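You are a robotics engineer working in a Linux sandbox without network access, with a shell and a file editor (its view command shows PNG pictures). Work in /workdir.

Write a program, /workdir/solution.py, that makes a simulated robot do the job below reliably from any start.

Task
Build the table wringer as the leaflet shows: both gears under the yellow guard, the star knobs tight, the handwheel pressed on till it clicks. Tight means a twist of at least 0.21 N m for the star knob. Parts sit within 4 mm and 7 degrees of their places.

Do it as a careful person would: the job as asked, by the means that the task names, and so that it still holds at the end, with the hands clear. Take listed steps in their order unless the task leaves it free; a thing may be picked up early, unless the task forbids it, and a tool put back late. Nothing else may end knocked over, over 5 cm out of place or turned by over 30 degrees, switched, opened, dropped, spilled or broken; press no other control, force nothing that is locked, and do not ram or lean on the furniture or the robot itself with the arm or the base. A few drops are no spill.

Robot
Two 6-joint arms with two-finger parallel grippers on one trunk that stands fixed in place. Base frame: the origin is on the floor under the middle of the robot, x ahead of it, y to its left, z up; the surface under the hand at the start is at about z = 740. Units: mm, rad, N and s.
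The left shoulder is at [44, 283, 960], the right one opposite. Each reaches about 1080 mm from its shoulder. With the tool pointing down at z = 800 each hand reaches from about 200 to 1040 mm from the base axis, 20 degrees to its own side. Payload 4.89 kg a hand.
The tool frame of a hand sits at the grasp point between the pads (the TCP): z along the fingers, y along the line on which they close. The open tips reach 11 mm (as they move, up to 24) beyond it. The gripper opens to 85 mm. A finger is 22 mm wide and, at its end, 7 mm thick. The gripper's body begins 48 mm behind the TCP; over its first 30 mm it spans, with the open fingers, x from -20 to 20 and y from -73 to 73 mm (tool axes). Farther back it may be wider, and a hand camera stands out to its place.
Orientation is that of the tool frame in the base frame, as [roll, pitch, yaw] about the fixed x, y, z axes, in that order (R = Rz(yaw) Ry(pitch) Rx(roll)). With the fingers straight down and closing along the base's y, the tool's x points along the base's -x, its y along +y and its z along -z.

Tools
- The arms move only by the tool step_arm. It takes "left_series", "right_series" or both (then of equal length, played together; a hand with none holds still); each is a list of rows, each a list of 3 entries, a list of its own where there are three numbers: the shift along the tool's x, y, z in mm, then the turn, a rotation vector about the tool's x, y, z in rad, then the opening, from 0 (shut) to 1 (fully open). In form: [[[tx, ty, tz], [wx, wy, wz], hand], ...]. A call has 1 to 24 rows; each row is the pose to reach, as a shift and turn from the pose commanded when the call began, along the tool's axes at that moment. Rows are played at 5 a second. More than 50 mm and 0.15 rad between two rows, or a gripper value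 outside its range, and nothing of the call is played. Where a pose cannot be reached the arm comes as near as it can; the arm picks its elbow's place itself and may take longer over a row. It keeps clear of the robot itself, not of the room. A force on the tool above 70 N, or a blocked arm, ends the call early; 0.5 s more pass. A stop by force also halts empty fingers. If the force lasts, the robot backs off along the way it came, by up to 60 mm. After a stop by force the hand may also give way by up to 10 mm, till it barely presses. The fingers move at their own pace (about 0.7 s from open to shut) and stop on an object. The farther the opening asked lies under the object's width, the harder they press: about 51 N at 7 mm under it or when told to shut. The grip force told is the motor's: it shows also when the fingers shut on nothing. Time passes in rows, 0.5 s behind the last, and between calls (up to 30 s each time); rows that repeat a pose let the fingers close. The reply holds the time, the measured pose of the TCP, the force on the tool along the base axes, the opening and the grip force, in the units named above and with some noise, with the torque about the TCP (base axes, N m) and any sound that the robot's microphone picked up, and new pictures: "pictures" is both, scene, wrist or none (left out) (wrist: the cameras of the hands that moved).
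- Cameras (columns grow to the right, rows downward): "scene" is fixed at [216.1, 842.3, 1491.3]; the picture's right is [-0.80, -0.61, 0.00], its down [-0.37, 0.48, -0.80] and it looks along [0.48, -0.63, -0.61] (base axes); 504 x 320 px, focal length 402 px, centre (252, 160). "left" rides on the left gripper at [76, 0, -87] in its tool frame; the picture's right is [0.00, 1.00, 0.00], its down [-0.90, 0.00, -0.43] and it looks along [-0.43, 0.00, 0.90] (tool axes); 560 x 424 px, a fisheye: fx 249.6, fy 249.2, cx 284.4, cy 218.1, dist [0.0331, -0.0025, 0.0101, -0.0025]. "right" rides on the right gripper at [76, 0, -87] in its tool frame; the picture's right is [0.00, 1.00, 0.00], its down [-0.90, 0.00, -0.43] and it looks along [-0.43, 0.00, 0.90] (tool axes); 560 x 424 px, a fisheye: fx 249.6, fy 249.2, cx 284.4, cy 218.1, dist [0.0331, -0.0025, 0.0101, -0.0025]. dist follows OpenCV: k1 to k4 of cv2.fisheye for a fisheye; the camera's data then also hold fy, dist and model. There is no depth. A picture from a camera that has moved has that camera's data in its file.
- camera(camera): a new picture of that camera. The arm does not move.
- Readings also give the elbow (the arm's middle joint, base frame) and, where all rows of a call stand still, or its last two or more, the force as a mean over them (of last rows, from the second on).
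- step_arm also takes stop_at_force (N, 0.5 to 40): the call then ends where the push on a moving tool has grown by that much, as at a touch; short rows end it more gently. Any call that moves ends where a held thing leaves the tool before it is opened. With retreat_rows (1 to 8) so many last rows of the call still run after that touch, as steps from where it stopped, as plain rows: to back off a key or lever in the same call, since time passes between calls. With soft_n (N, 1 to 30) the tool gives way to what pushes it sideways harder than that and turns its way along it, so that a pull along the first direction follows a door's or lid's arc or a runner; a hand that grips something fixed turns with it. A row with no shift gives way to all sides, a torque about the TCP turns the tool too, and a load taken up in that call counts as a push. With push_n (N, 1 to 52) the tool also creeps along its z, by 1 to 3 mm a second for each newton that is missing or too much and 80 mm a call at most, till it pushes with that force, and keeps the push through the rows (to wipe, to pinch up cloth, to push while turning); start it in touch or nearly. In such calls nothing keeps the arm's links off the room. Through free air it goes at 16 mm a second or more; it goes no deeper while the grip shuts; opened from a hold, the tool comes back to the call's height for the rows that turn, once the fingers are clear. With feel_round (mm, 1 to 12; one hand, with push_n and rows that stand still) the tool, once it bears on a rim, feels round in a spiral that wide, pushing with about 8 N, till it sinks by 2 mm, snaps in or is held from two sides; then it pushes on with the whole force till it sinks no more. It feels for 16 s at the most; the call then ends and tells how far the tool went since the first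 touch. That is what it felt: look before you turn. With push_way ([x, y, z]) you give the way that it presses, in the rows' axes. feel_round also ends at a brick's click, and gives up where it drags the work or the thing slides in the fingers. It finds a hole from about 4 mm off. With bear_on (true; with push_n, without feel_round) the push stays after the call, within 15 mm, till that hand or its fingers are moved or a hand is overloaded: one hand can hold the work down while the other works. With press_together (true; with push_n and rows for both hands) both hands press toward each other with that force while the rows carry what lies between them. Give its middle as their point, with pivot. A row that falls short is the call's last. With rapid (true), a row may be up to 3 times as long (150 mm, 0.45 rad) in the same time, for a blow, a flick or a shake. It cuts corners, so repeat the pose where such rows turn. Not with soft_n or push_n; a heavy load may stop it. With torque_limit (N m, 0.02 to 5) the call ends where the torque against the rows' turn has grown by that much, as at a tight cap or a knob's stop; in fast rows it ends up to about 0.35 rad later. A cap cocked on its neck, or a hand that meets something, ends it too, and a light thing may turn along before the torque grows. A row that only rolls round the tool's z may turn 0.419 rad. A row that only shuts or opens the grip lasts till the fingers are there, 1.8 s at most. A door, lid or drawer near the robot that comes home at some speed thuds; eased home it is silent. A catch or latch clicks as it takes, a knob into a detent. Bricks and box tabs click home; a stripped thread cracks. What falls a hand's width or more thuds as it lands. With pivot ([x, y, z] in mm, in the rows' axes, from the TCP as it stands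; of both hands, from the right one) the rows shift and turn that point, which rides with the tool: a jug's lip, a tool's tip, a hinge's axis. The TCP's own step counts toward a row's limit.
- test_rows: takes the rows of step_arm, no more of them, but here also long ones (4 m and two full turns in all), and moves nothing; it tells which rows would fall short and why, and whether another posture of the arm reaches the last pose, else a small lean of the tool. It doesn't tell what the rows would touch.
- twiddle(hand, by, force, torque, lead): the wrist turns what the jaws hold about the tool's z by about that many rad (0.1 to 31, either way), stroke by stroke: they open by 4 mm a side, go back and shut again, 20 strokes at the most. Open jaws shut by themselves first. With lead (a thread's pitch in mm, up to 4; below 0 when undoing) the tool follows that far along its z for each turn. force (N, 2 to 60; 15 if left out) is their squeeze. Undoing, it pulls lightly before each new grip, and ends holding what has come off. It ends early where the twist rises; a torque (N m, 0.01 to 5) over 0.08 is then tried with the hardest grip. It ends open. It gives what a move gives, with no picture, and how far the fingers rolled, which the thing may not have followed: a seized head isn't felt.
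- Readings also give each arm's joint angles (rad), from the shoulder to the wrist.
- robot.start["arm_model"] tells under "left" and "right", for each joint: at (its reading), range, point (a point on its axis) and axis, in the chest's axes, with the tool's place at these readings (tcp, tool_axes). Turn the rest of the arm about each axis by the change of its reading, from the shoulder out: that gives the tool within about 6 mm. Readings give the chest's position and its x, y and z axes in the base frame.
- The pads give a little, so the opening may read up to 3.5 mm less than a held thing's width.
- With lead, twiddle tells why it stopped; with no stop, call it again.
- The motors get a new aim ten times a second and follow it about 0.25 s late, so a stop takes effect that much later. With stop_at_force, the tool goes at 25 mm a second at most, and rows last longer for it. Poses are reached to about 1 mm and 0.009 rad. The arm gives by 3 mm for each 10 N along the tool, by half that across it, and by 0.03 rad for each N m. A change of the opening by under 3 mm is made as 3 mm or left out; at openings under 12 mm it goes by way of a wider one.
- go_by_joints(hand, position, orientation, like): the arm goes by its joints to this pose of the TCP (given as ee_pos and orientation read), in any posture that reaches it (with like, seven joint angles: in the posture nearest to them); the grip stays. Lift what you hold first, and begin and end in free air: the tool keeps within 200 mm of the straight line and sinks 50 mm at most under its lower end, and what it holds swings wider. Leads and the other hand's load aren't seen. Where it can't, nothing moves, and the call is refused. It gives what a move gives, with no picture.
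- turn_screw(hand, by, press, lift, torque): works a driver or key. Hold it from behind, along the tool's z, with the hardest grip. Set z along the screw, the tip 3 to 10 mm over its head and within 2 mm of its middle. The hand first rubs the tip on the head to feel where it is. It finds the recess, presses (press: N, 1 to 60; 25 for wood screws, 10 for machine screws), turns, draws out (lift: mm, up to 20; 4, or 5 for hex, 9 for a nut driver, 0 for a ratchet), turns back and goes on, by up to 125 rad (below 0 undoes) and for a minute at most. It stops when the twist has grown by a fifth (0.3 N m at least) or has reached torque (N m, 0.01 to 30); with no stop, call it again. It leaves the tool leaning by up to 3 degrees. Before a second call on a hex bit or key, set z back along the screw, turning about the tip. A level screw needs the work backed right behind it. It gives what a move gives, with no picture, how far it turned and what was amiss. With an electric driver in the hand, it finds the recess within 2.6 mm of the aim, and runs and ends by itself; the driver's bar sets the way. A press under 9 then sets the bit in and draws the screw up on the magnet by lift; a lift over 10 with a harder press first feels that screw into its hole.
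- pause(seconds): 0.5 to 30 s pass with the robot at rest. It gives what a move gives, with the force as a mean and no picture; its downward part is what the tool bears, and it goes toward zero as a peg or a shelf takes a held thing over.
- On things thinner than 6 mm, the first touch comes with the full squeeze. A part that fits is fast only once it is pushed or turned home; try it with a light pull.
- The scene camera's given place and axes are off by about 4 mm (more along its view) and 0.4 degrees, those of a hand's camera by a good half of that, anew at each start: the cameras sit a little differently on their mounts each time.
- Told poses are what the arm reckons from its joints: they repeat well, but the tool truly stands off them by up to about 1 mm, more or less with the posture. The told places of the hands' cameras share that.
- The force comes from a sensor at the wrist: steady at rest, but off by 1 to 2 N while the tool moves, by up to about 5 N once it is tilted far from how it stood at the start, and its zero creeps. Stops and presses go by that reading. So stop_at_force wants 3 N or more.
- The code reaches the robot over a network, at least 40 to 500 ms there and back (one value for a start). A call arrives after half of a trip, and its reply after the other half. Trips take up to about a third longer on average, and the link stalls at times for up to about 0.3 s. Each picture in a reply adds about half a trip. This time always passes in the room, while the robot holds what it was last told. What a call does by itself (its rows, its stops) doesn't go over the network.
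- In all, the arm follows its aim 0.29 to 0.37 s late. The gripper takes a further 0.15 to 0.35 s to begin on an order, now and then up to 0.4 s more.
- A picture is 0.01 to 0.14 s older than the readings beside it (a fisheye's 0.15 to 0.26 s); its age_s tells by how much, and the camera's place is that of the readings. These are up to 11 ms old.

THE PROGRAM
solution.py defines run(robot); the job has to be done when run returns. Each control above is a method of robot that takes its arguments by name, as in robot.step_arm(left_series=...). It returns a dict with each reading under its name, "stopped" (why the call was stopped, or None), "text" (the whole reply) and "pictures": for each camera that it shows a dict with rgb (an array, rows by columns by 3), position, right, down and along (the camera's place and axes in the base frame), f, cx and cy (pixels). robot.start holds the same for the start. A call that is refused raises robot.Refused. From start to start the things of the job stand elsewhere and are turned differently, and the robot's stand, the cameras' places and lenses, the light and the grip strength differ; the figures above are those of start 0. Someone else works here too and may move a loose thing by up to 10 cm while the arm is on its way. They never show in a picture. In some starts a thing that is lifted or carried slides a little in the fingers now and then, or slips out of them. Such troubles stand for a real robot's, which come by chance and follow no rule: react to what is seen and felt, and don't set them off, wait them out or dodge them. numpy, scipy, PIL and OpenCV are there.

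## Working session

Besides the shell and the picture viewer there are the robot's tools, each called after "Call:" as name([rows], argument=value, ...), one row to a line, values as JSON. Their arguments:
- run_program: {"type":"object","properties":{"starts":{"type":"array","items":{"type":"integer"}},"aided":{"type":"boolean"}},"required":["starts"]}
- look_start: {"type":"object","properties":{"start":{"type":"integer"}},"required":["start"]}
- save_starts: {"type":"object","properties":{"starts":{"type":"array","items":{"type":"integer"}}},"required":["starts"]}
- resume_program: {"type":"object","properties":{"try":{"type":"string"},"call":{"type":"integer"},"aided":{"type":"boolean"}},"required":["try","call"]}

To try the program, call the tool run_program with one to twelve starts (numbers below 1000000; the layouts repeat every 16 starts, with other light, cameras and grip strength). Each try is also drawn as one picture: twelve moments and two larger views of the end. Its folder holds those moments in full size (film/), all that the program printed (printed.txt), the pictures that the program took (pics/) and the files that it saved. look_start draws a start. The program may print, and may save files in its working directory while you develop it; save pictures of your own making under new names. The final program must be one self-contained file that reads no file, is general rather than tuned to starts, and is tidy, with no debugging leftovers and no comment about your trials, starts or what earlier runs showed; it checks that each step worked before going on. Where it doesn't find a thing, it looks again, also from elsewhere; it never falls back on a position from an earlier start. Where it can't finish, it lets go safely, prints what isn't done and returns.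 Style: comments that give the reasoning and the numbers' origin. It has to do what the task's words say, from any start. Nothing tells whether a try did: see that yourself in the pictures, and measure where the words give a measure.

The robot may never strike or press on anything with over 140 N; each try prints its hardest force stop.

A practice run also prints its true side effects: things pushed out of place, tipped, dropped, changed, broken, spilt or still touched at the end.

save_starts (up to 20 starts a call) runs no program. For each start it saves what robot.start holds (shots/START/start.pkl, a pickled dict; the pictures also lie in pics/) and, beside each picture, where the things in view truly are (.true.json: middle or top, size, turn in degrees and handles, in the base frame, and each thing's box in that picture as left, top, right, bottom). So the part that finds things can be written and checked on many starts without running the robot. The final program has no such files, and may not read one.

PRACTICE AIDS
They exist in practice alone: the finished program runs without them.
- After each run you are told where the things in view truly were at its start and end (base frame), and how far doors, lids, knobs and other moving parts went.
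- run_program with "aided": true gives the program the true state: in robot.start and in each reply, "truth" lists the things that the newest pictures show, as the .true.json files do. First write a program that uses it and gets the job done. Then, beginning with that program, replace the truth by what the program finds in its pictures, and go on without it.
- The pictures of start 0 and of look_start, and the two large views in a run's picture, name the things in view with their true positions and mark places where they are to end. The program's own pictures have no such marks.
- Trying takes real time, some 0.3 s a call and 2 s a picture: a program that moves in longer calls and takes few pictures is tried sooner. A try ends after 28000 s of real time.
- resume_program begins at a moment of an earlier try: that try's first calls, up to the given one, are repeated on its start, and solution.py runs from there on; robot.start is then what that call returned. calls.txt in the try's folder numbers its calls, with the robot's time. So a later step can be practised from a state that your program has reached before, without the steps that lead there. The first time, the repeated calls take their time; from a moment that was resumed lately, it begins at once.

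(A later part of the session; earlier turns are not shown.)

```bash
cd /workdir/dev; cat build.sh; ./build.sh; awk 'length>120{print FILENAME":"FNR": "length}' src/*.py; python -m pyflakes ../solution.py 2>&1 | head; cat src/10_base.py; sed -n 1,123p src/20_shapes.py; sed -n 196,227p src/20_shapes.py; cat src/30_hand.py
```

```text
#!/bin/bash
# usage: build.sh [extra files...]  -> /workdir/solution.py and dev/lib.py
cd /workdir/dev; cat src/*.py > lib.py; cat src/*.py "$@" > ../solution.py; python -m py_compile ../solution.py && wc -l ../solution.py
2664 ../solution.py
src/60_parts.py:195: 121
src/70_room.py:141: 122
src/80_handling.py:49: 122
src/80_handling.py:101: 121
src/85_build.py:99: 130
python3.13: No module named pyflakes
"""Builds the table wringer in the order of its leaflet.

Every part has a small solid model.  The hand cameras find a part by its colour
and then fit the model's edges to the picture; the same models keep the arms
clear of things when grips and paths are chosen.  Lengths are mm, angles rad,
poses 4 x 4 matrices in the base frame.
"""
import collections
import functools
import itertools

import cv2
import numpy as np
from scipy import ndimage
from scipy.spatial import ConvexHull
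from scipy.spatial.distance import cdist
from scipy.spatial.transform import Rotation

TABLE = 740.0  # height of the table top, from the robot's description
X, Y, Z = np.eye(3)
DEG = np.pi / 180


class Trouble(Exception):
    """A step did not work; it may be tried again."""


# ---------------------------------------------------------------- poses

def shift(*way):
    """A pure shift, given as one vector or as three numbers."""
    pose = np.eye(4)
    pose[:3, 3] = np.ravel(way)
    return pose


def turn(vector):
    """A pure turn, given as a rotation vector."""
    pose = np.eye(4)
    pose[:3, :3] = cv2.Rodrigues(np.array(vector, float))[0]
    return pose


def inv(pose):
    return np.linalg.inv(pose)


def carry(pose, points):
    """Points given in the frame of a pose, in the frame round it."""
    return points @ pose[:3, :3].T + pose[:3, 3]


def carry_balls(poses, balls):
    """Balls (x, y, z, radius) that ride with a pose, or with each of several."""
    middles = balls[:, :3] @ np.swapaxes(poses[..., :3, :3], -1, -2) + poses[..., None, :3, 3]
    return np.concatenate([middles, np.broadcast_to(balls[:, 3:], (*middles.shape[:-1], 1))], -1)


def twist(pose):
    """A pose as six numbers: its shift and its rotation vector."""
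    return np.r_[pose[:3, 3], Rotation.from_matrix(pose[:3, :3]).as_rotvec()]


def untwist(six):
    return shift(six[:3]) @ turn(six[3:])


def about(point, pose):
    """The motion `pose`, with its turn taken about a point."""
    return shift(point) @ pose @ shift(-np.asarray(point))


def on_table(x, y, yaw, height=0.0):
    return shift(x, y, TABLE + height) @ turn(yaw * Z)


def yaw_of(pose):
    return np.arctan2(pose[1, 0], pose[0, 0])


def norm(vectors):
    return np.sqrt(np.einsum("...i,...i", vectors, vectors))


def unit(vector):
    return np.asarray(vector) / norm(vector)


def tilt(start, end):
    """The least turn that takes one direction into another."""
    axis = np.cross(start, end)
    return turn(np.arctan2(norm(axis), np.dot(start, end)) * (unit(axis) if norm(axis) > 1e-9 else X))


def between(start, end, step=20.0, angle=0.1, count=None):
    """Poses along the straight way from one pose to another, the first left out."""
    way = twist(inv(start) @ end)
    count = count or int(max(1, np.ceil(norm(way[:3]) / step), np.ceil(norm(way[3:]) / angle)))
    return np.array([start @ untwist(way * (i + 1) / count) for i in range(count)])


DOWN = turn(np.pi * Y)  # the tool pointing down, its camera toward the robot


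# ---------------------------------------------------------------- solid models

class Prism:
    """An outline drawn out along an axis.

    A solid one must be convex; it hides what lies behind it and is an obstacle.
    The others only add lines to look for: all edges ("lines") or those of one
    end ("low", "high"), as for the mouth of a hole.
    """

    colour = None  # unless it differs from the rest of its part

    def __init__(self, outline, low, high, axis="z", role="solid"):
        outline = np.array(outline, float)
        after = np.roll(outline, -1, 0)
        if np.sum(outline[:, 0] * after[:, 1] - outline[:, 1] * after[:, 0]) < 0:
            outline = outline[::-1]
        n = len(outline)
        corners = np.vstack([np.c_[outline, np.full(n, end)] for end in (low, high)])
        sides = np.roll(outline, -1, 0) - outline
        normals = np.c_[sides[:, 1], -sides[:, 0], np.zeros(n)] / norm(sides)[:, None]
        self.offsets = np.r_[np.sum(normals * corners[:n], 1), -low, high]
        order = [0, 1, 2] if axis == "z" else [2, 0, 1]
        self.corners = corners[:, order]
        self.normals = np.vstack([normals, -Z, Z])[:, order]
        self.role = role
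        self.edges = []  # two corners and the two faces that meet there
        for i in range(n):
            j = (i + 1) % n
            if role == "low":
                self.edges.append((i, j, n, n))
            elif role == "high":
                self.edges.append((n + i, n + j, n + 1, n + 1))
            else:
                self.edges += [(i, j, i, n), (n + i, n + j, i, n + 1), (j, n + j, i, j)]

    def painted(self, colour):
        self.colour = colour
        return self

    def unseen(self):
        """Without edges: it only stands in the way."""
        self.edges = []
        return self


def box(xs, ys, zs, role="solid"):
    return Prism([(xs[0], ys[0]), (xs[1], ys[0]), (xs[1], ys[1]), (xs[0], ys[1])], *zs, role=role)


def span(half, middle=0.0):
    return middle - half, middle + half


def rod(radius, ends, at=(0, 0), axis="z", role="solid"):
    n = 16 if radius < 7 else 32
    angles = np.arange(n) * 2 * np.pi / n
    return Prism(np.c_[np.cos(angles), np.sin(angles)] * radius + at, *ends, axis, role)


class Shape:
    """A set of prisms, with points along the edges that a camera can see."""

    def __init__(self, prisms, step=2.0):
        self.solids = [p for p in prisms if p.role == "solid"]
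        self.corners = np.vstack([p.corners for p in prisms])
        self.boxes = np.array([(p.corners.min(0), p.corners.max(0)) for p in self.solids])
        self.low, self.high = self.boxes[:, 0].min(0), self.boxes[:, 1].max(0)
        self.middle, self.size = (self.low + self.high) / 2, self.high - self.low
        self.radius, rows = norm(self.size) / 2, []
        for prism in prisms:
            for i, j, a, b in prism.edges:
                way = prism.corners[j] - prism.corners[i]
                count = max(1, round(norm(way) / step))
                rows += [(prism.corners[i] + way * (k + 0.5) / count, way / norm(way),
                          prism.normals[a], prism.normals[b],
                          [prism.role != "solid"] * 3) for k in range(count)]
        points, along, first, second, drawn = np.array(rows, float).transpose(1, 0, 2)
        crease = (np.sum(first * second, 1) < 0.85) | np.all(first == second, 1)
        # Where prisms join, an edge lies buried (solid all round it) or in a flat face (half).
        across = np.cross(along, first)
        solid = sum(self.holds(points + 0.3 * (np.cos(a) * first + np.sin(a) * across)).astype(int)
                    for a in (np.arange(8) + 0.5) * np.pi / 4)
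        real = (drawn[:, 0] > 0) | ((solid < 8) & ~(crease & (solid == 4)))
        self.points, self.along, self.first, self.second, self.crease = (
            a[real] for a in (points, along, first, second, crease))

    def underside(self, pose):
        """The height of its lowest point."""
        return carry(pose, self.corners)[:, 2].min()

    def holds(self, points):
        return np.any([np.all(points @ p.normals.T < p.offsets, 1) for p in self.solids], 0)

    def hides(self, points, eye):
        """Which of the sight lines from the eye to the points pass through a solid."""
        hidden = np.zeros(len(points), bool)
        for prism in self.solids:
            inner = prism.offsets - 0.15  # so that a solid does not hide its own surface
            a, b = points @ prism.normals.T - inner, prism.normals @ eye - inner
            cut = a / np.where(a == b, 1e-9, a - b)
            enters = np.where((a > 0) & (b <= 0), cut, 0).max(1)
            leaves = np.where((a <= 0) & (b > 0), cut, 1).min(1)
            hidden |= ~np.any((a > 0) & (b > 0), 1) & (enters < leaves)
        return hidden

    def outline(self, eye):
        """Indices of the edge points seen from the eye: creases and the rims of round faces."""
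        sight = eye - self.points
        a, b = np.sum(sight * self.first, 1) > 0, np.sum(sight * self.second, 1) > 0
        seen = np.flatnonzero(np.where(self.crease, a | b, a != b))
        return seen[~self.hides(self.points[seen], eye)]

    def balls(self):
        """Balls (x, y, z, radius) that together cover the shape's bounding box."""
        counts = np.ceil(self.size / 20).astype(int)
        cell = self.size / counts
        middles = self.low + (np.array(list(np.ndindex(*counts))) + 0.5) * cell
        return np.c_[middles, np.full(len(middles), norm(cell) / 2)]



def pan_shape():
    return Shape([box(span(95), span(28), (0, 1.5))]
                 + [box(span(95), span(0.75, s * 27.25), (1.5, 16)) for s in BOTH]
                 + [box(span(0.75, s * 94.25), span(26.5), (1.5, 16)) for s in BOTH])


def plate_shape(length, width, height, holes):
    return Shape([box(span(length / 2), span(width / 2), (0, height))]
                 + [rod(3.5, (0, height), at, role=end) for at in holes for end in ("low", "high")])


def wheel_shape():
    """About its axis x; the hub stands out toward -x, the handle toward +x."""
    return Shape([rod(44, span(6.6), axis="x").unseen(), rod(44.4, span(6.7), axis="x", role="lines"),
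                  rod(12.5, (-14.9, 6.4), axis="x"), rod(5.8, (-14.9, 6.4), axis="x", role="low"),
                  rod(6.5, (6.6, 41), (36, -2), axis="x").painted("black")]
                 + [rod(35, span(6.7), axis="x", role=end) for end in ("low", "high")])


PAN_FLOOR = Shape([box(span(95), span(28), (0, 1)).unseen(), box(span(93), span(26), (0, 2), "high")])

# The stands: two ribbed rails under the rollers, two battens under the boards, a grooved block.
RIB_TOP = 13.5
ROLLER_REST = Shape([box(span(9.5, s * 69.7), span(55.7), (0, 8.2)) for s in BOTH]
                    + [box(span(9.5, s * 69.7), span(4.7, rib), (8.2, RIB_TOP))
                       for s in BOTH for rib in (-51, -13.3, 13.3, 51)]
                    + [box(span(60.2), span(11.5), (0, 5.5))])
BOARD_REST = Shape([box(span(7, s * 62), span(80), (0, 12)) for s in BOTH]
                   + [box(span(55), span(6), (0, 8))])
WHEEL_REST = Shape([box(span(28), span(50), (0, 24))])


# ---------------------------------------------------------------- the hand's own shape

FULL_OPENING = 85.0
CAMERA_AT = np.array([76.0, 0.0, -87.0])  # in the tool frame, from the robot's description


def tip_reach(opening):
    """How far the tips stand beyond the TCP: the pads swing on 57 mm links (11 to 24 mm)."""
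    return np.sqrt(57.15 ** 2 - (opening / 2 - 5.1) ** 2) - 32.4


def finger_links(opening):
    """The links of the +y finger: both ends (y, z), half thickness and half width along x.

    Measured in pictures that one hand took of the other.
    """
    y, z = opening / 2, tip_reach(opening)
    openings = [0, 24, 60, 85]
    outer = (np.interp(opening, openings, [55, 60, 63, 65]),
             np.interp(opening, openings, [-63, -71, -80, -87]))
    return [((y + 6.3, z - 6.3), (y + 6.3, z - 38), 6.3, 11),
            ((y + 7.5, z - 45), (13, -78), 7, 19.5),
            ((y + 7.5, z - 45), (y + 25, z - 50), 7, 14),
            ((y + 25, z - 50), outer, 7.5, 14),
            (outer, (33, -85), 8, 8)]


@functools.lru_cache(None)
def hand_balls(opening):
    """Balls (x, y, z, radius) in the tool frame that cover fingers, body and camera."""
    balls = []
    for a, b, radius, width in finger_links(opening):
        count = int(norm(np.subtract(a, b)) / 13) + 2
        for (y, z), s, t in itertools.product(np.linspace(a, b, count), BOTH, BOTH):
            balls.append((s * (width - radius), t * y, z, radius))
    for s, t in itertools.product(BOTH, BOTH):
        balls += [(s * 9, t * 11, -59, 11), (s * 7, t * 28, -84, 14),  # palm
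                  (s * 16, t * 16, -116, 17), (-45, s * 6, -101 + t * 9, 13)]  # body, clamp
    balls += [(80, s * 6, -101, 20) for s in BOTH] + [(52, 0, -118, 13)]  # camera on its arm
    balls += [(0, 0, z, 41) for z in range(-140, -280, -27)]
    return np.unique(np.array(balls, float), axis=0)
```

```bash
cd /workdir/dev; cat src/75_bench.py src/80_handling.py
```

```text
# ---------------------------------------------------------------- knowing what stands where

# Share of a part's edges that the pictures show.  On the right part it is 0.5 to 0.95,
# on clutter up to 0.45, on the bare table under 0.15.
SURE, LIKELY, PRESENT, ABSENT = 0.55, 0.45, 0.3, 0.18
# Places (x, y to the arm's own side) from which the cameras see the whole table: first and second try.
LOOKOUTS = ([(830, 480), (790, 170)], [(640, 560), (660, 300), (850, 320), (680, 40)])
# Large parts of a telling colour first: what they take up is left out when the others are sought.
SEARCH_ORDER = (BLUE, CREAM, BOARD, WHEEL, BAR, GUARD, SPRING, BRONZE, BLACK, KNOB, PAN)


class Bench(Room):
    """Looks for the parts and keeps their poses up to date."""

    def __init__(self, robot):
        super().__init__(robot)
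        self.frame = self.rest = None  # the wringer's frame and the rollers' rest

    def loose(self, kind=None):
        return [thing for thing in self.things if isinstance(thing, Part) and thing.seat is None
                and thing is not self.frame and kind in (None, thing.kind)]

    def besides(self, part):
        return [thing for thing in self.things if thing is not part]

    def place_frame(self, pose):
        self.frame.pose = pose
        for thing in self.things:
            if isinstance(thing, Part) and thing.seat is not None:
                thing.pose = pose @ thing.seat

    def views_from(self, arm, poses):
        """Pictures from those of the tool poses that the empty hand can get to."""
        self.park(self.other(arm))
        arm.asked = FULL_OPENING  # open fingers leave the middle of the picture free
        views = []
        for pose in poses:
            if arm.strain(pose) < np.inf and self.route(arm, pose) is not None:
                self.travel(arm, pose)
                views.append(arm.look())
        return views

    def overview(self, places):
        return [view for arm in self.arms for view in self.views_from(
            arm, [shift(x, -arm.sense * y, TABLE + 290) @ DOWN for x, y in places])]

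    def look_closer(self, point, count=2, line=0 * X):
        """Pictures of a point from nearby and from different sides; if may be, along a line."""
        sight = unit([-0.26, 0, 0.97])  # in the tool frame: near the picture's middle, clear of the fingers
        options, spots = [], point + 8 * np.array([0 * X, X, -X, Y, -Y])
        for arm, far, lean, side in itertools.product(
                self.arms, (200, 250, 300, 360), (-15, 0, 20, 40), (-90, -60, -30, 0, 30, 60, 90)):
            pose = (shift(point) @ turn(side * DEG * Z) @ turn(-lean * DEG * Y) @ DOWN
                    @ shift(-CAMERA_AT - far * sight))
            eye, cost = carry(pose, CAMERA_AT), arm.strain(pose) + far / 100 + abs(side) / 200
            # Parts not yet found may stand anywhere; but for the frame none is over 100 mm high.
            if (cost < np.inf and pose[2, 3] > TABLE + 135
                    and self.gaps(arm, arm.joints(pose)[None], FULL_OPENING, alone=True)[0] > ROOMY):
                hidden = np.any([thing.shape.hides(carry(inv(thing.pose), spots), carry(inv(thing.pose), eye))
                                 for thing in [TABLE_TOP, *self.things]], 0).mean()
                options.append((cost + 4 * hidden - 5 * abs(unit(eye - point) @ line), arm, pose, eye))
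        views = []
        for _, arm, pose, eye in sorted(options, key=lambda option: option[0]):
            if len(views) < count and all(unit(eye - point) @ unit(view.eye - point) < np.cos(32 * DEG)
                                          for view in views):
                views += self.views_from(arm, [pose])
        return views

    def find(self, kind, views):
        """The pose of one more part of a kind.  Further pictures that it takes are added to `views`."""
        inspected, lookouts = [], [LOOKOUTS[1]]
        for _ in range(8):
            fits = [best_fit(kind, guesses, views, self.things)
                    for guesses in patches(kind, views, self.things)]
            doubtful = []
            for pose, found in sorted(fits, key=lambda result: -result[1]):
                middle = carry(pose, kind.shape.middle)
                seen_close = any(norm(middle - point) < 40 for point in inspected)
                if found >= (LIKELY if seen_close and not doubtful else SURE):
                    return self.facing(pose) if kind is GUARD else pose
                if found >= PRESENT and not seen_close:
                    doubtful.append(middle)
            if doubtful:
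                inspected.append(doubtful[0])
                views += self.look_closer(doubtful[0])
            elif lookouts:
                views += self.overview(lookouts.pop())
            else:
                break
        raise Trouble(f"no {kind.name} was found")

    def facing(self, pose):
        """The guard's pose or that turned half round: the grey table shows through its open side."""
        foot, vote = pose[:3, 3], 0
        for view in self.look_closer(foot + 15 * Z, line=pose[:3, 0]):
            saturation = sample(view.tones, view.pixels(foot[None]))[0, 1]  # 0.9 on a wall, 0.3 inside
            vote += unit(view.eye - foot) @ pose[:3, 0] * (0.65 - saturation)
        return pose if vote >= 0 else pose @ turn(np.pi * Z)

    def calibrate(self, arm):
        """Finds how the camera sits on the hand, from pictures of the frame with the hand turned."""
        side, (x, y, _) = -arm.sense, self.frame.middle
        place = shift(min(x - 50, 810), y + side * 140, TABLE + 225)
        views = self.views_from(arm, [
            place @ turn(-lean * DEG * Y) @ turn(-side * tilt * DEG * X) @ DOWN @ turn(side * roll * DEG * Z)
            for lean, tilt, roll in [(15, 0, -150), (15, 0, -70), (15, 0, 0), (15, 0, 80), (35, 0, 0), (10, 30, 60)]])
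        pose, found = fit(FRAME.shape, self.frame.pose, views, FLAT, (8, 6, 4, 3))
        if len(views) >= 3:
            pose, found = fit(FRAME.shape, pose, views, FLAT, (6, 4, 3, 2, 2, 1.5, 1.5), mount=True)
        if found < PRESENT:
            arm.mount = np.eye(4)
            raise Trouble("the frame is not where it was seen")
        self.frame.pose = pose
        return views

    def survey(self):
        """Finds the frame, all parts and, under them, their stands."""
        self.things = []
        views = self.overview(LOOKOUTS[0])
        self.frame = Part(FRAME, self.find(FRAME, views))
        self.things.append(self.frame)
        for arm in self.right, self.left:
            views += self.calibrate(arm)
        for kind in SEARCH_ORDER:
            for _ in range(kind.count):
                self.things.append(Part(kind, self.find(kind, views)))
            if kind is CREAM:
                self.rest = stand(ROLLER_REST, self.things[-2:])
                self.things.append(self.rest)
            elif kind in (BOARD, WHEEL):
                self.things.append(stand(BOARD_REST if kind is BOARD else WHEEL_REST, self.loose(kind)))
        places = np.vstack([thing.balls[:, :2] for thing in self.things])
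        self.area = places.min(0), np.minimum(places.max(0), [1060, np.inf])  # the leaflet stands behind

    def seek(self, part, views):
        """Finds a part again that fell or was moved: it may lie anyhow and on anything."""
        kind, known = part.kind, [thing for thing in self.things if not thing.hints]
        hinted = [carry(hint, kind.shape.middle) for hint in part.hints]
        inspected, best = [], (None, 0)

        def misses(place):
            return sum(norm(place - point) < 40 for point in part.missed_at)

        def sightings(count):
            if kind is PAN:  # it has no colour of its own, but neither does it roll away
                return hinted + [poses[0][:3, 3] for poses in patches(kind, views, known)]
            # Beyond the known part of the table, the floor and the leaflet have such colours too.
            return sorted((lump.mean(0) for lump in lumps(kind, views, known, hinted)),
                          key=lambda place: misses(place) + 1.5 * (box_distance(place[:2], *self.area) > 40))[:count]

        def places():
            for hint, place in zip(part.hints, hinted):
                if best_fit(kind, [hint], views, known)[1] >= SURE:
                    yield place
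            yield from sightings(2) + hinted
            views.extend(self.overview(LOOKOUTS[1]))
            yield from sightings(6)

        for place in places():
            if any(norm(place - point) < 40 for point in inspected):
                continue
            inspected.append(place)
            close = self.look_closer(place, 3 + misses(place))
            views += close
            near = [thing for thing in known if norm(thing.middle - place) < 400]
            guesses = [hint for hint, point in zip(part.hints, hinted) if norm(point - place) < 60]
            guesses += first_guesses(kind, place, close, near) if close else []
            if guesses and len(close) > 1:
                best = max(best, free_fit(kind, guesses, close, near), key=lambda result: result[1])
            if best[1] >= SURE:
                break
        if best[1] < LIKELY:
            part.missed_at += inspected
            raise Trouble(f"the {kind.name} was not found again")
        part.pose, part.hints, part.missed_at = best[0], [], []

    def recheck(self):
        """Looks over the table again, and seeks whatever may no longer be where it was."""
        views = self.overview(LOOKOUTS[0])
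        pose, found = best_fit(FRAME, [self.frame.pose], views, self.besides(self.frame))
        if found < PRESENT:
            self.things.remove(self.frame)
            try:
                pose = self.find(FRAME, views)
            finally:
                self.things.append(self.frame)
        self.place_frame(pose)
        self.sight_rest(views)
        lost = [part for part in self.loose() if part.hints]
        for part in self.loose():
            if not part.hints and best_fit(part.kind, [part.pose], views, self.besides(part))[1] < LIKELY:
                part.hints = [part.pose]
                lost.insert(0, part)  # it is probably only hidden, and could be taken for another
        for part in lost:
            try:
                self.seek(part, views)
            except Trouble as trouble:  # the next steps may not need it yet
                print("Trouble:", trouble)

    def sight_rest(self, views):
        """The rollers' rest is light, and the boards need it later; a falling part can shove it."""
        known = [thing for thing in self.besides(self.rest) if not thing.hints]
        pose, found = best_fit(REST, [self.rest.pose], views, known)
        if found < SURE:
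            pose, found = max([(pose, found)] + [best_fit(REST, guesses, views, known)
                                                 for guesses in patches(REST, views, known)
                                                 if norm(guesses[0][:3, 3] - pose[:3, 3]) < 120],
                              key=lambda result: result[1])
        if found >= LIKELY:
            self.rest.pose = pose

    def sight_frame(self, views):
        """Measures the frame anew.  Seen from where the hand works, the arm's own errors drop out."""
        last = on_table(*self.frame.pose[:2, 3], yaw_of(self.frame.pose))

        def measure(offset):
            return fit(FRAME.shape, last @ shift(offset), views, [2, 2, 0.3, 0.001, 0.001, 0.01],
                       (6, 5, 3, 2, 1.5), self.besides(self.frame))

        pose, found = measure(0 * X)
        if found < SURE:  # it may have been pushed farther than the fit looks
            pose, found = max([(pose, found)] + [measure(far * way) for far in (-16, -7, 7, 16) for way in (X, Y)],
                              key=lambda result: result[1])
        if found < PRESENT:
            raise Trouble("the frame is not where it was")
        self.place_frame(pose)

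    def sight_load(self, arm, view):
        """Measures how the part sits between the pads; it may have slid down them.

        One camera cannot tell distance well, so other ways of moving are all but ruled out.
        """
        part, closing = arm.load, arm.pose[:3, 1]
        pads, level = shift(carry(arm.pose, 12 * Z)), unit(np.cross(closing, Z + 1e-3))
        pads[:3, :3] = np.c_[level, closing, np.cross(level, closing)]
        merit, swing = judge(part.kind, [view], self.besides(part)), min(0.04, 4 / part.shape.size.max())
        still = fit(part.shape, part.pose, [view], [1, 0.3, 1, 0.003, 0.02, 0.005], (5, 3, 2, 1.5), axes=pads)
        slid = max((fit(part.shape, pads @ shift(z * Z) @ turn(i * swing * Y) @ inv(pads) @ part.pose, [view],
                        [1, 0.3, 2, 0.003, swing / 2, 0.005], (5, 3, 2, 1.5), axes=pads)
                    for z in (-12, -8, -4, 0, 4) for i in (-1, 0, 1)), key=merit)
        part.pose, found = slid if merit(slid) > merit(still) + 0.15 else still
        arm.in_hand = inv(arm.pose) @ part.pose
        if found < ABSENT:
            raise Trouble(f"the {part.kind.name} does not sit in the hand as it should")


def stand(shape, parts):
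    """The stand on which parts were laid out: midway under them, and turned like them."""
    x, y, _ = np.mean([part.pose[:3, 3] for part in parts], 0)
    return Thing(shape, on_table(x, y, yaw_of(parts[0].pose)))


# ---------------------------------------------------------------- taking and leaving parts

class Hands(Bench):
    """Takes parts up and puts them down."""

    def take(self, move):
        """Grips a part and lifts it."""
        arm, part = move.arm, move.part
        part.hints = [part.pose]  # till it is safely put down again
        self.park(self.other(arm))
        self.grasp(move, [arm], [3, 3, 0.3, 0.001, 0.001, 0.05])
        part.taken_from = part.pose
        if not arm.line(shift(self.lift(part) * Z) @ arm.pose):
            raise Trouble(f"the {part.kind.name} did not come up with the hand")

    def hand_over(self, move):
        """Passes a part from hand to hand, which can also turn it over."""
        self.take(move)
        self.travel(move.arm, move.goal @ inv(move.arm.in_hand))
        self.grasp(move.onward, self.arms, [2, 2, 2, 0.03, 0.03, 0.03])
        self.let_go(move.arm)
        self.park(move.arm)

    def grasp(self, move, looking, doubt):
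        """Grips a part after a last look at it."""
        arm, part, grip = move.arm, move.part, move.grip
        self.tried[arm, grip] += 0.5
        arm.asked = min(FULL_OPENING, grip.opening)
        self.travel(arm, arm.behind(part.pose @ move.tool))
        pose, found = fit(part.shape, part.pose, [arm.look() for arm in looking], doubt,
                          (8, 6, 4, 3, 2, 1.5), self.besides(part))
        if found < PRESENT or norm(pose[:3, 3] - part.pose[:3, 3]) > 8:
            raise Trouble(f"the {part.kind.name} is not where it was")
        part.pose, tool = pose, pose @ move.tool
        arm.line(tool @ shift(-25 * Z))
        arm.line(tool, stop_at_force=10)
        if norm(arm.pose[:3, 3] - tool[:3, 3]) > 4:
            arm.line(arm.behind(tool))
            raise Trouble(f"the fingers met something at the {part.kind.name}")
        arm.grip(grip.width - 8)  # that far under the width they press with their whole force
        if not arm.holds() or abs(arm.opening - grip.width) > 5:
            arm.grip(grip.opening)
            arm.line(arm.behind(tool))
            raise Trouble(f"the fingers missed the {part.kind.name}")
        # The pads centre and align the part; only the tool's error along them stays.
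        error = twist(inv(tool) @ arm.pose) * [1, 0, 1, 0, 1, 0]
        arm.load, arm.in_hand = part, inv(grip.pose @ untwist(error)) @ part.kind.swing(grip) @ grip.pose @ inv(move.tool)

    def let_go(self, arm):
        arm.load = None
        arm.grip(arm.opening + PLAY + 1)
        arm.line(arm.behind(arm.pose))

    def set_down(self, arm, goal):
        """Puts what an arm holds on the table or on a stand."""
        part = arm.load
        self.travel(arm, shift(LIFT * Z) @ goal @ inv(arm.in_hand))
        self.sight_load(arm, arm.look())
        self.lower(arm, goal)
        if abs(part.pose[2, 3] - goal[2, 3]) > 6:
            arm.line(shift(LIFT * Z) @ arm.pose)
            raise Trouble(f"the {part.kind.name} met something as it was put down")
        self.let_go(arm)
        part.pose, part.hints = shift(*(part.pose - goal)[:2, 3], 0) @ goal, []

    def shuffle(self, move):
        """Moves a part on the table.  One that was turned over may have toppled, so it is looked at."""
        turned_over = move.part.pose[2, :3] @ move.goal[2, :3] < 0.98
        self.take(move)
        self.set_down(move.arm, move.goal)
        if turned_over or any(move.grip.skew[:2]):
            move.part.hints = [move.part.pose]
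            self.seek(move.part, [])

    def push(self, move):
        """Pushes a part along with shut fingertips, and looks where it has ended up."""
        arm, part, tool = move.arm, move.part, move.part.pose @ move.tool
        way = (move.goal - part.pose)[:3, 3]
        part.hints = [move.goal, part.pose]
        self.park(self.other(arm))
        arm.asked = 0
        self.travel(arm, arm.behind(tool))
        if arm.line(tool, stop_at_force=10):
            arm.line(shift(way + 6 * unit(way)) @ tool, stop_at_force=15)
            arm.line(shift(-6 * unit(way)) @ arm.pose)
        arm.line(arm.behind(arm.pose))
        part.pose = move.goal
        self.seek(part, [])

    def lower(self, arm, goal):
        tool = goal @ inv(arm.in_hand)
        arm.line(shift(12 * Z) @ tool)
        arm.line(shift(-4 * Z) @ tool, 5, stop_at_force=5)

    def preparations(self, parts, goals, prices, way):
        """Moves (or None) after which some grip may take a part to a goal; the most direct first."""
        kind, stands = parts[0].kind, parts[0].kind.stands
        if stands:
            yield min(filter(None, (self.stopover(part, stands[0], goals, prices, way, kind.fitting) for part in parts)),
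                      key=lambda move: move.cost, default=None)
        for part in parts:
            if part.shape.size.max() > 80:  # large enough for two hands
                yield self.meeting(part, goals, prices, way)
            if stands and part.pose[2, :3] @ stands[0][2, :3] < 0.95:  # a grip turns it by a quarter at most
                spots, spot_prices = self.free_spots(part, stands[0])
                for lie in stands[1:]:
                    yield self.stopover(part, lie, spots[::7], spot_prices[::7], UP, kind.holds)
        for part in parts:
            for thing in sorted(self.loose(), key=lambda thing: thing.gaps(part.balls).min()):
                if thing.gaps(part.balls).min() < 40 and not thing.kind.rest:  # the part itself comes first
                    yield self.move_aside(thing, [other.widened(60) for other in self.besides(thing)
                                                  if other.gaps(thing.balls).min() < 40])
            if not kind.long:
                yield self.move_aside(part, [self.frame.widened(60)], rough=True)
            yield self.push_out(part)

    def fetch(self, kind, goals, prices, way):
        """Takes a loose part in a grip that suits one of the goals, by way of the table if need be."""
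        parts = [part for part in self.loose(kind) if not part.hints] or self.loose(kind)
        for _ in range(5):
            move = self.choose(parts, goals, prices, way, kind.fitting)
            if move:
                self.take(move)
                return move
            move = next(filter(None, self.preparations(parts, goals, prices, way)), None)
            if not move:
                break
            if move.onward:
                self.hand_over(move)
                return move.onward
            (self.shuffle if move.grip else self.push)(move)
        for part in parts:  # perhaps it does not lie as it seemed to
            part.hints = [part.pose]
        raise Trouble(f"no grip brings a {kind.name} to its place")

    def put_away(self, arm):
        """Sets down a held part: where it was taken from or laid out, else where there is room."""
        part = arm.load
        spots, prices = self.free_spots(part, part.kind.lies[0])
        _, goal = self.access(arm, part, Grip(inv(arm.in_hand), arm.opening),
                              np.vstack([[part.taken_from, part.laid_out], spots]), np.r_[0, 1, 2 + prices], UP)
        over = None if goal is None else shift(LIFT * Z) @ goal @ inv(arm.in_hand)
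        if over is not None and self.route(arm, over) is not None:
            self.travel(arm, over)
            self.lower(arm, goal)
        else:  # down onto whatever is under it
            arm.line(shift((TABLE - 4 - part.shape.underside(part.pose)) * Z) @ arm.pose, 10, stop_at_force=5)

    def free_hands(self):
        """Puts away whatever is still held, and gets both arms out of the way."""
        for arm in sorted(self.arms, key=lambda arm: arm.load is None):
            part = arm.load
            if part and arm.holds():
                self.put_away(arm)
                part.hints.insert(0, part.pose)
            elif part:  # it fell from about here
                part.hints.insert(0, shift((TABLE - part.shape.underside(part.pose)) * Z) @ part.pose)
            if part:
                self.let_go(arm)
                part.pose = part.hints[0]
            self.park(arm)
```

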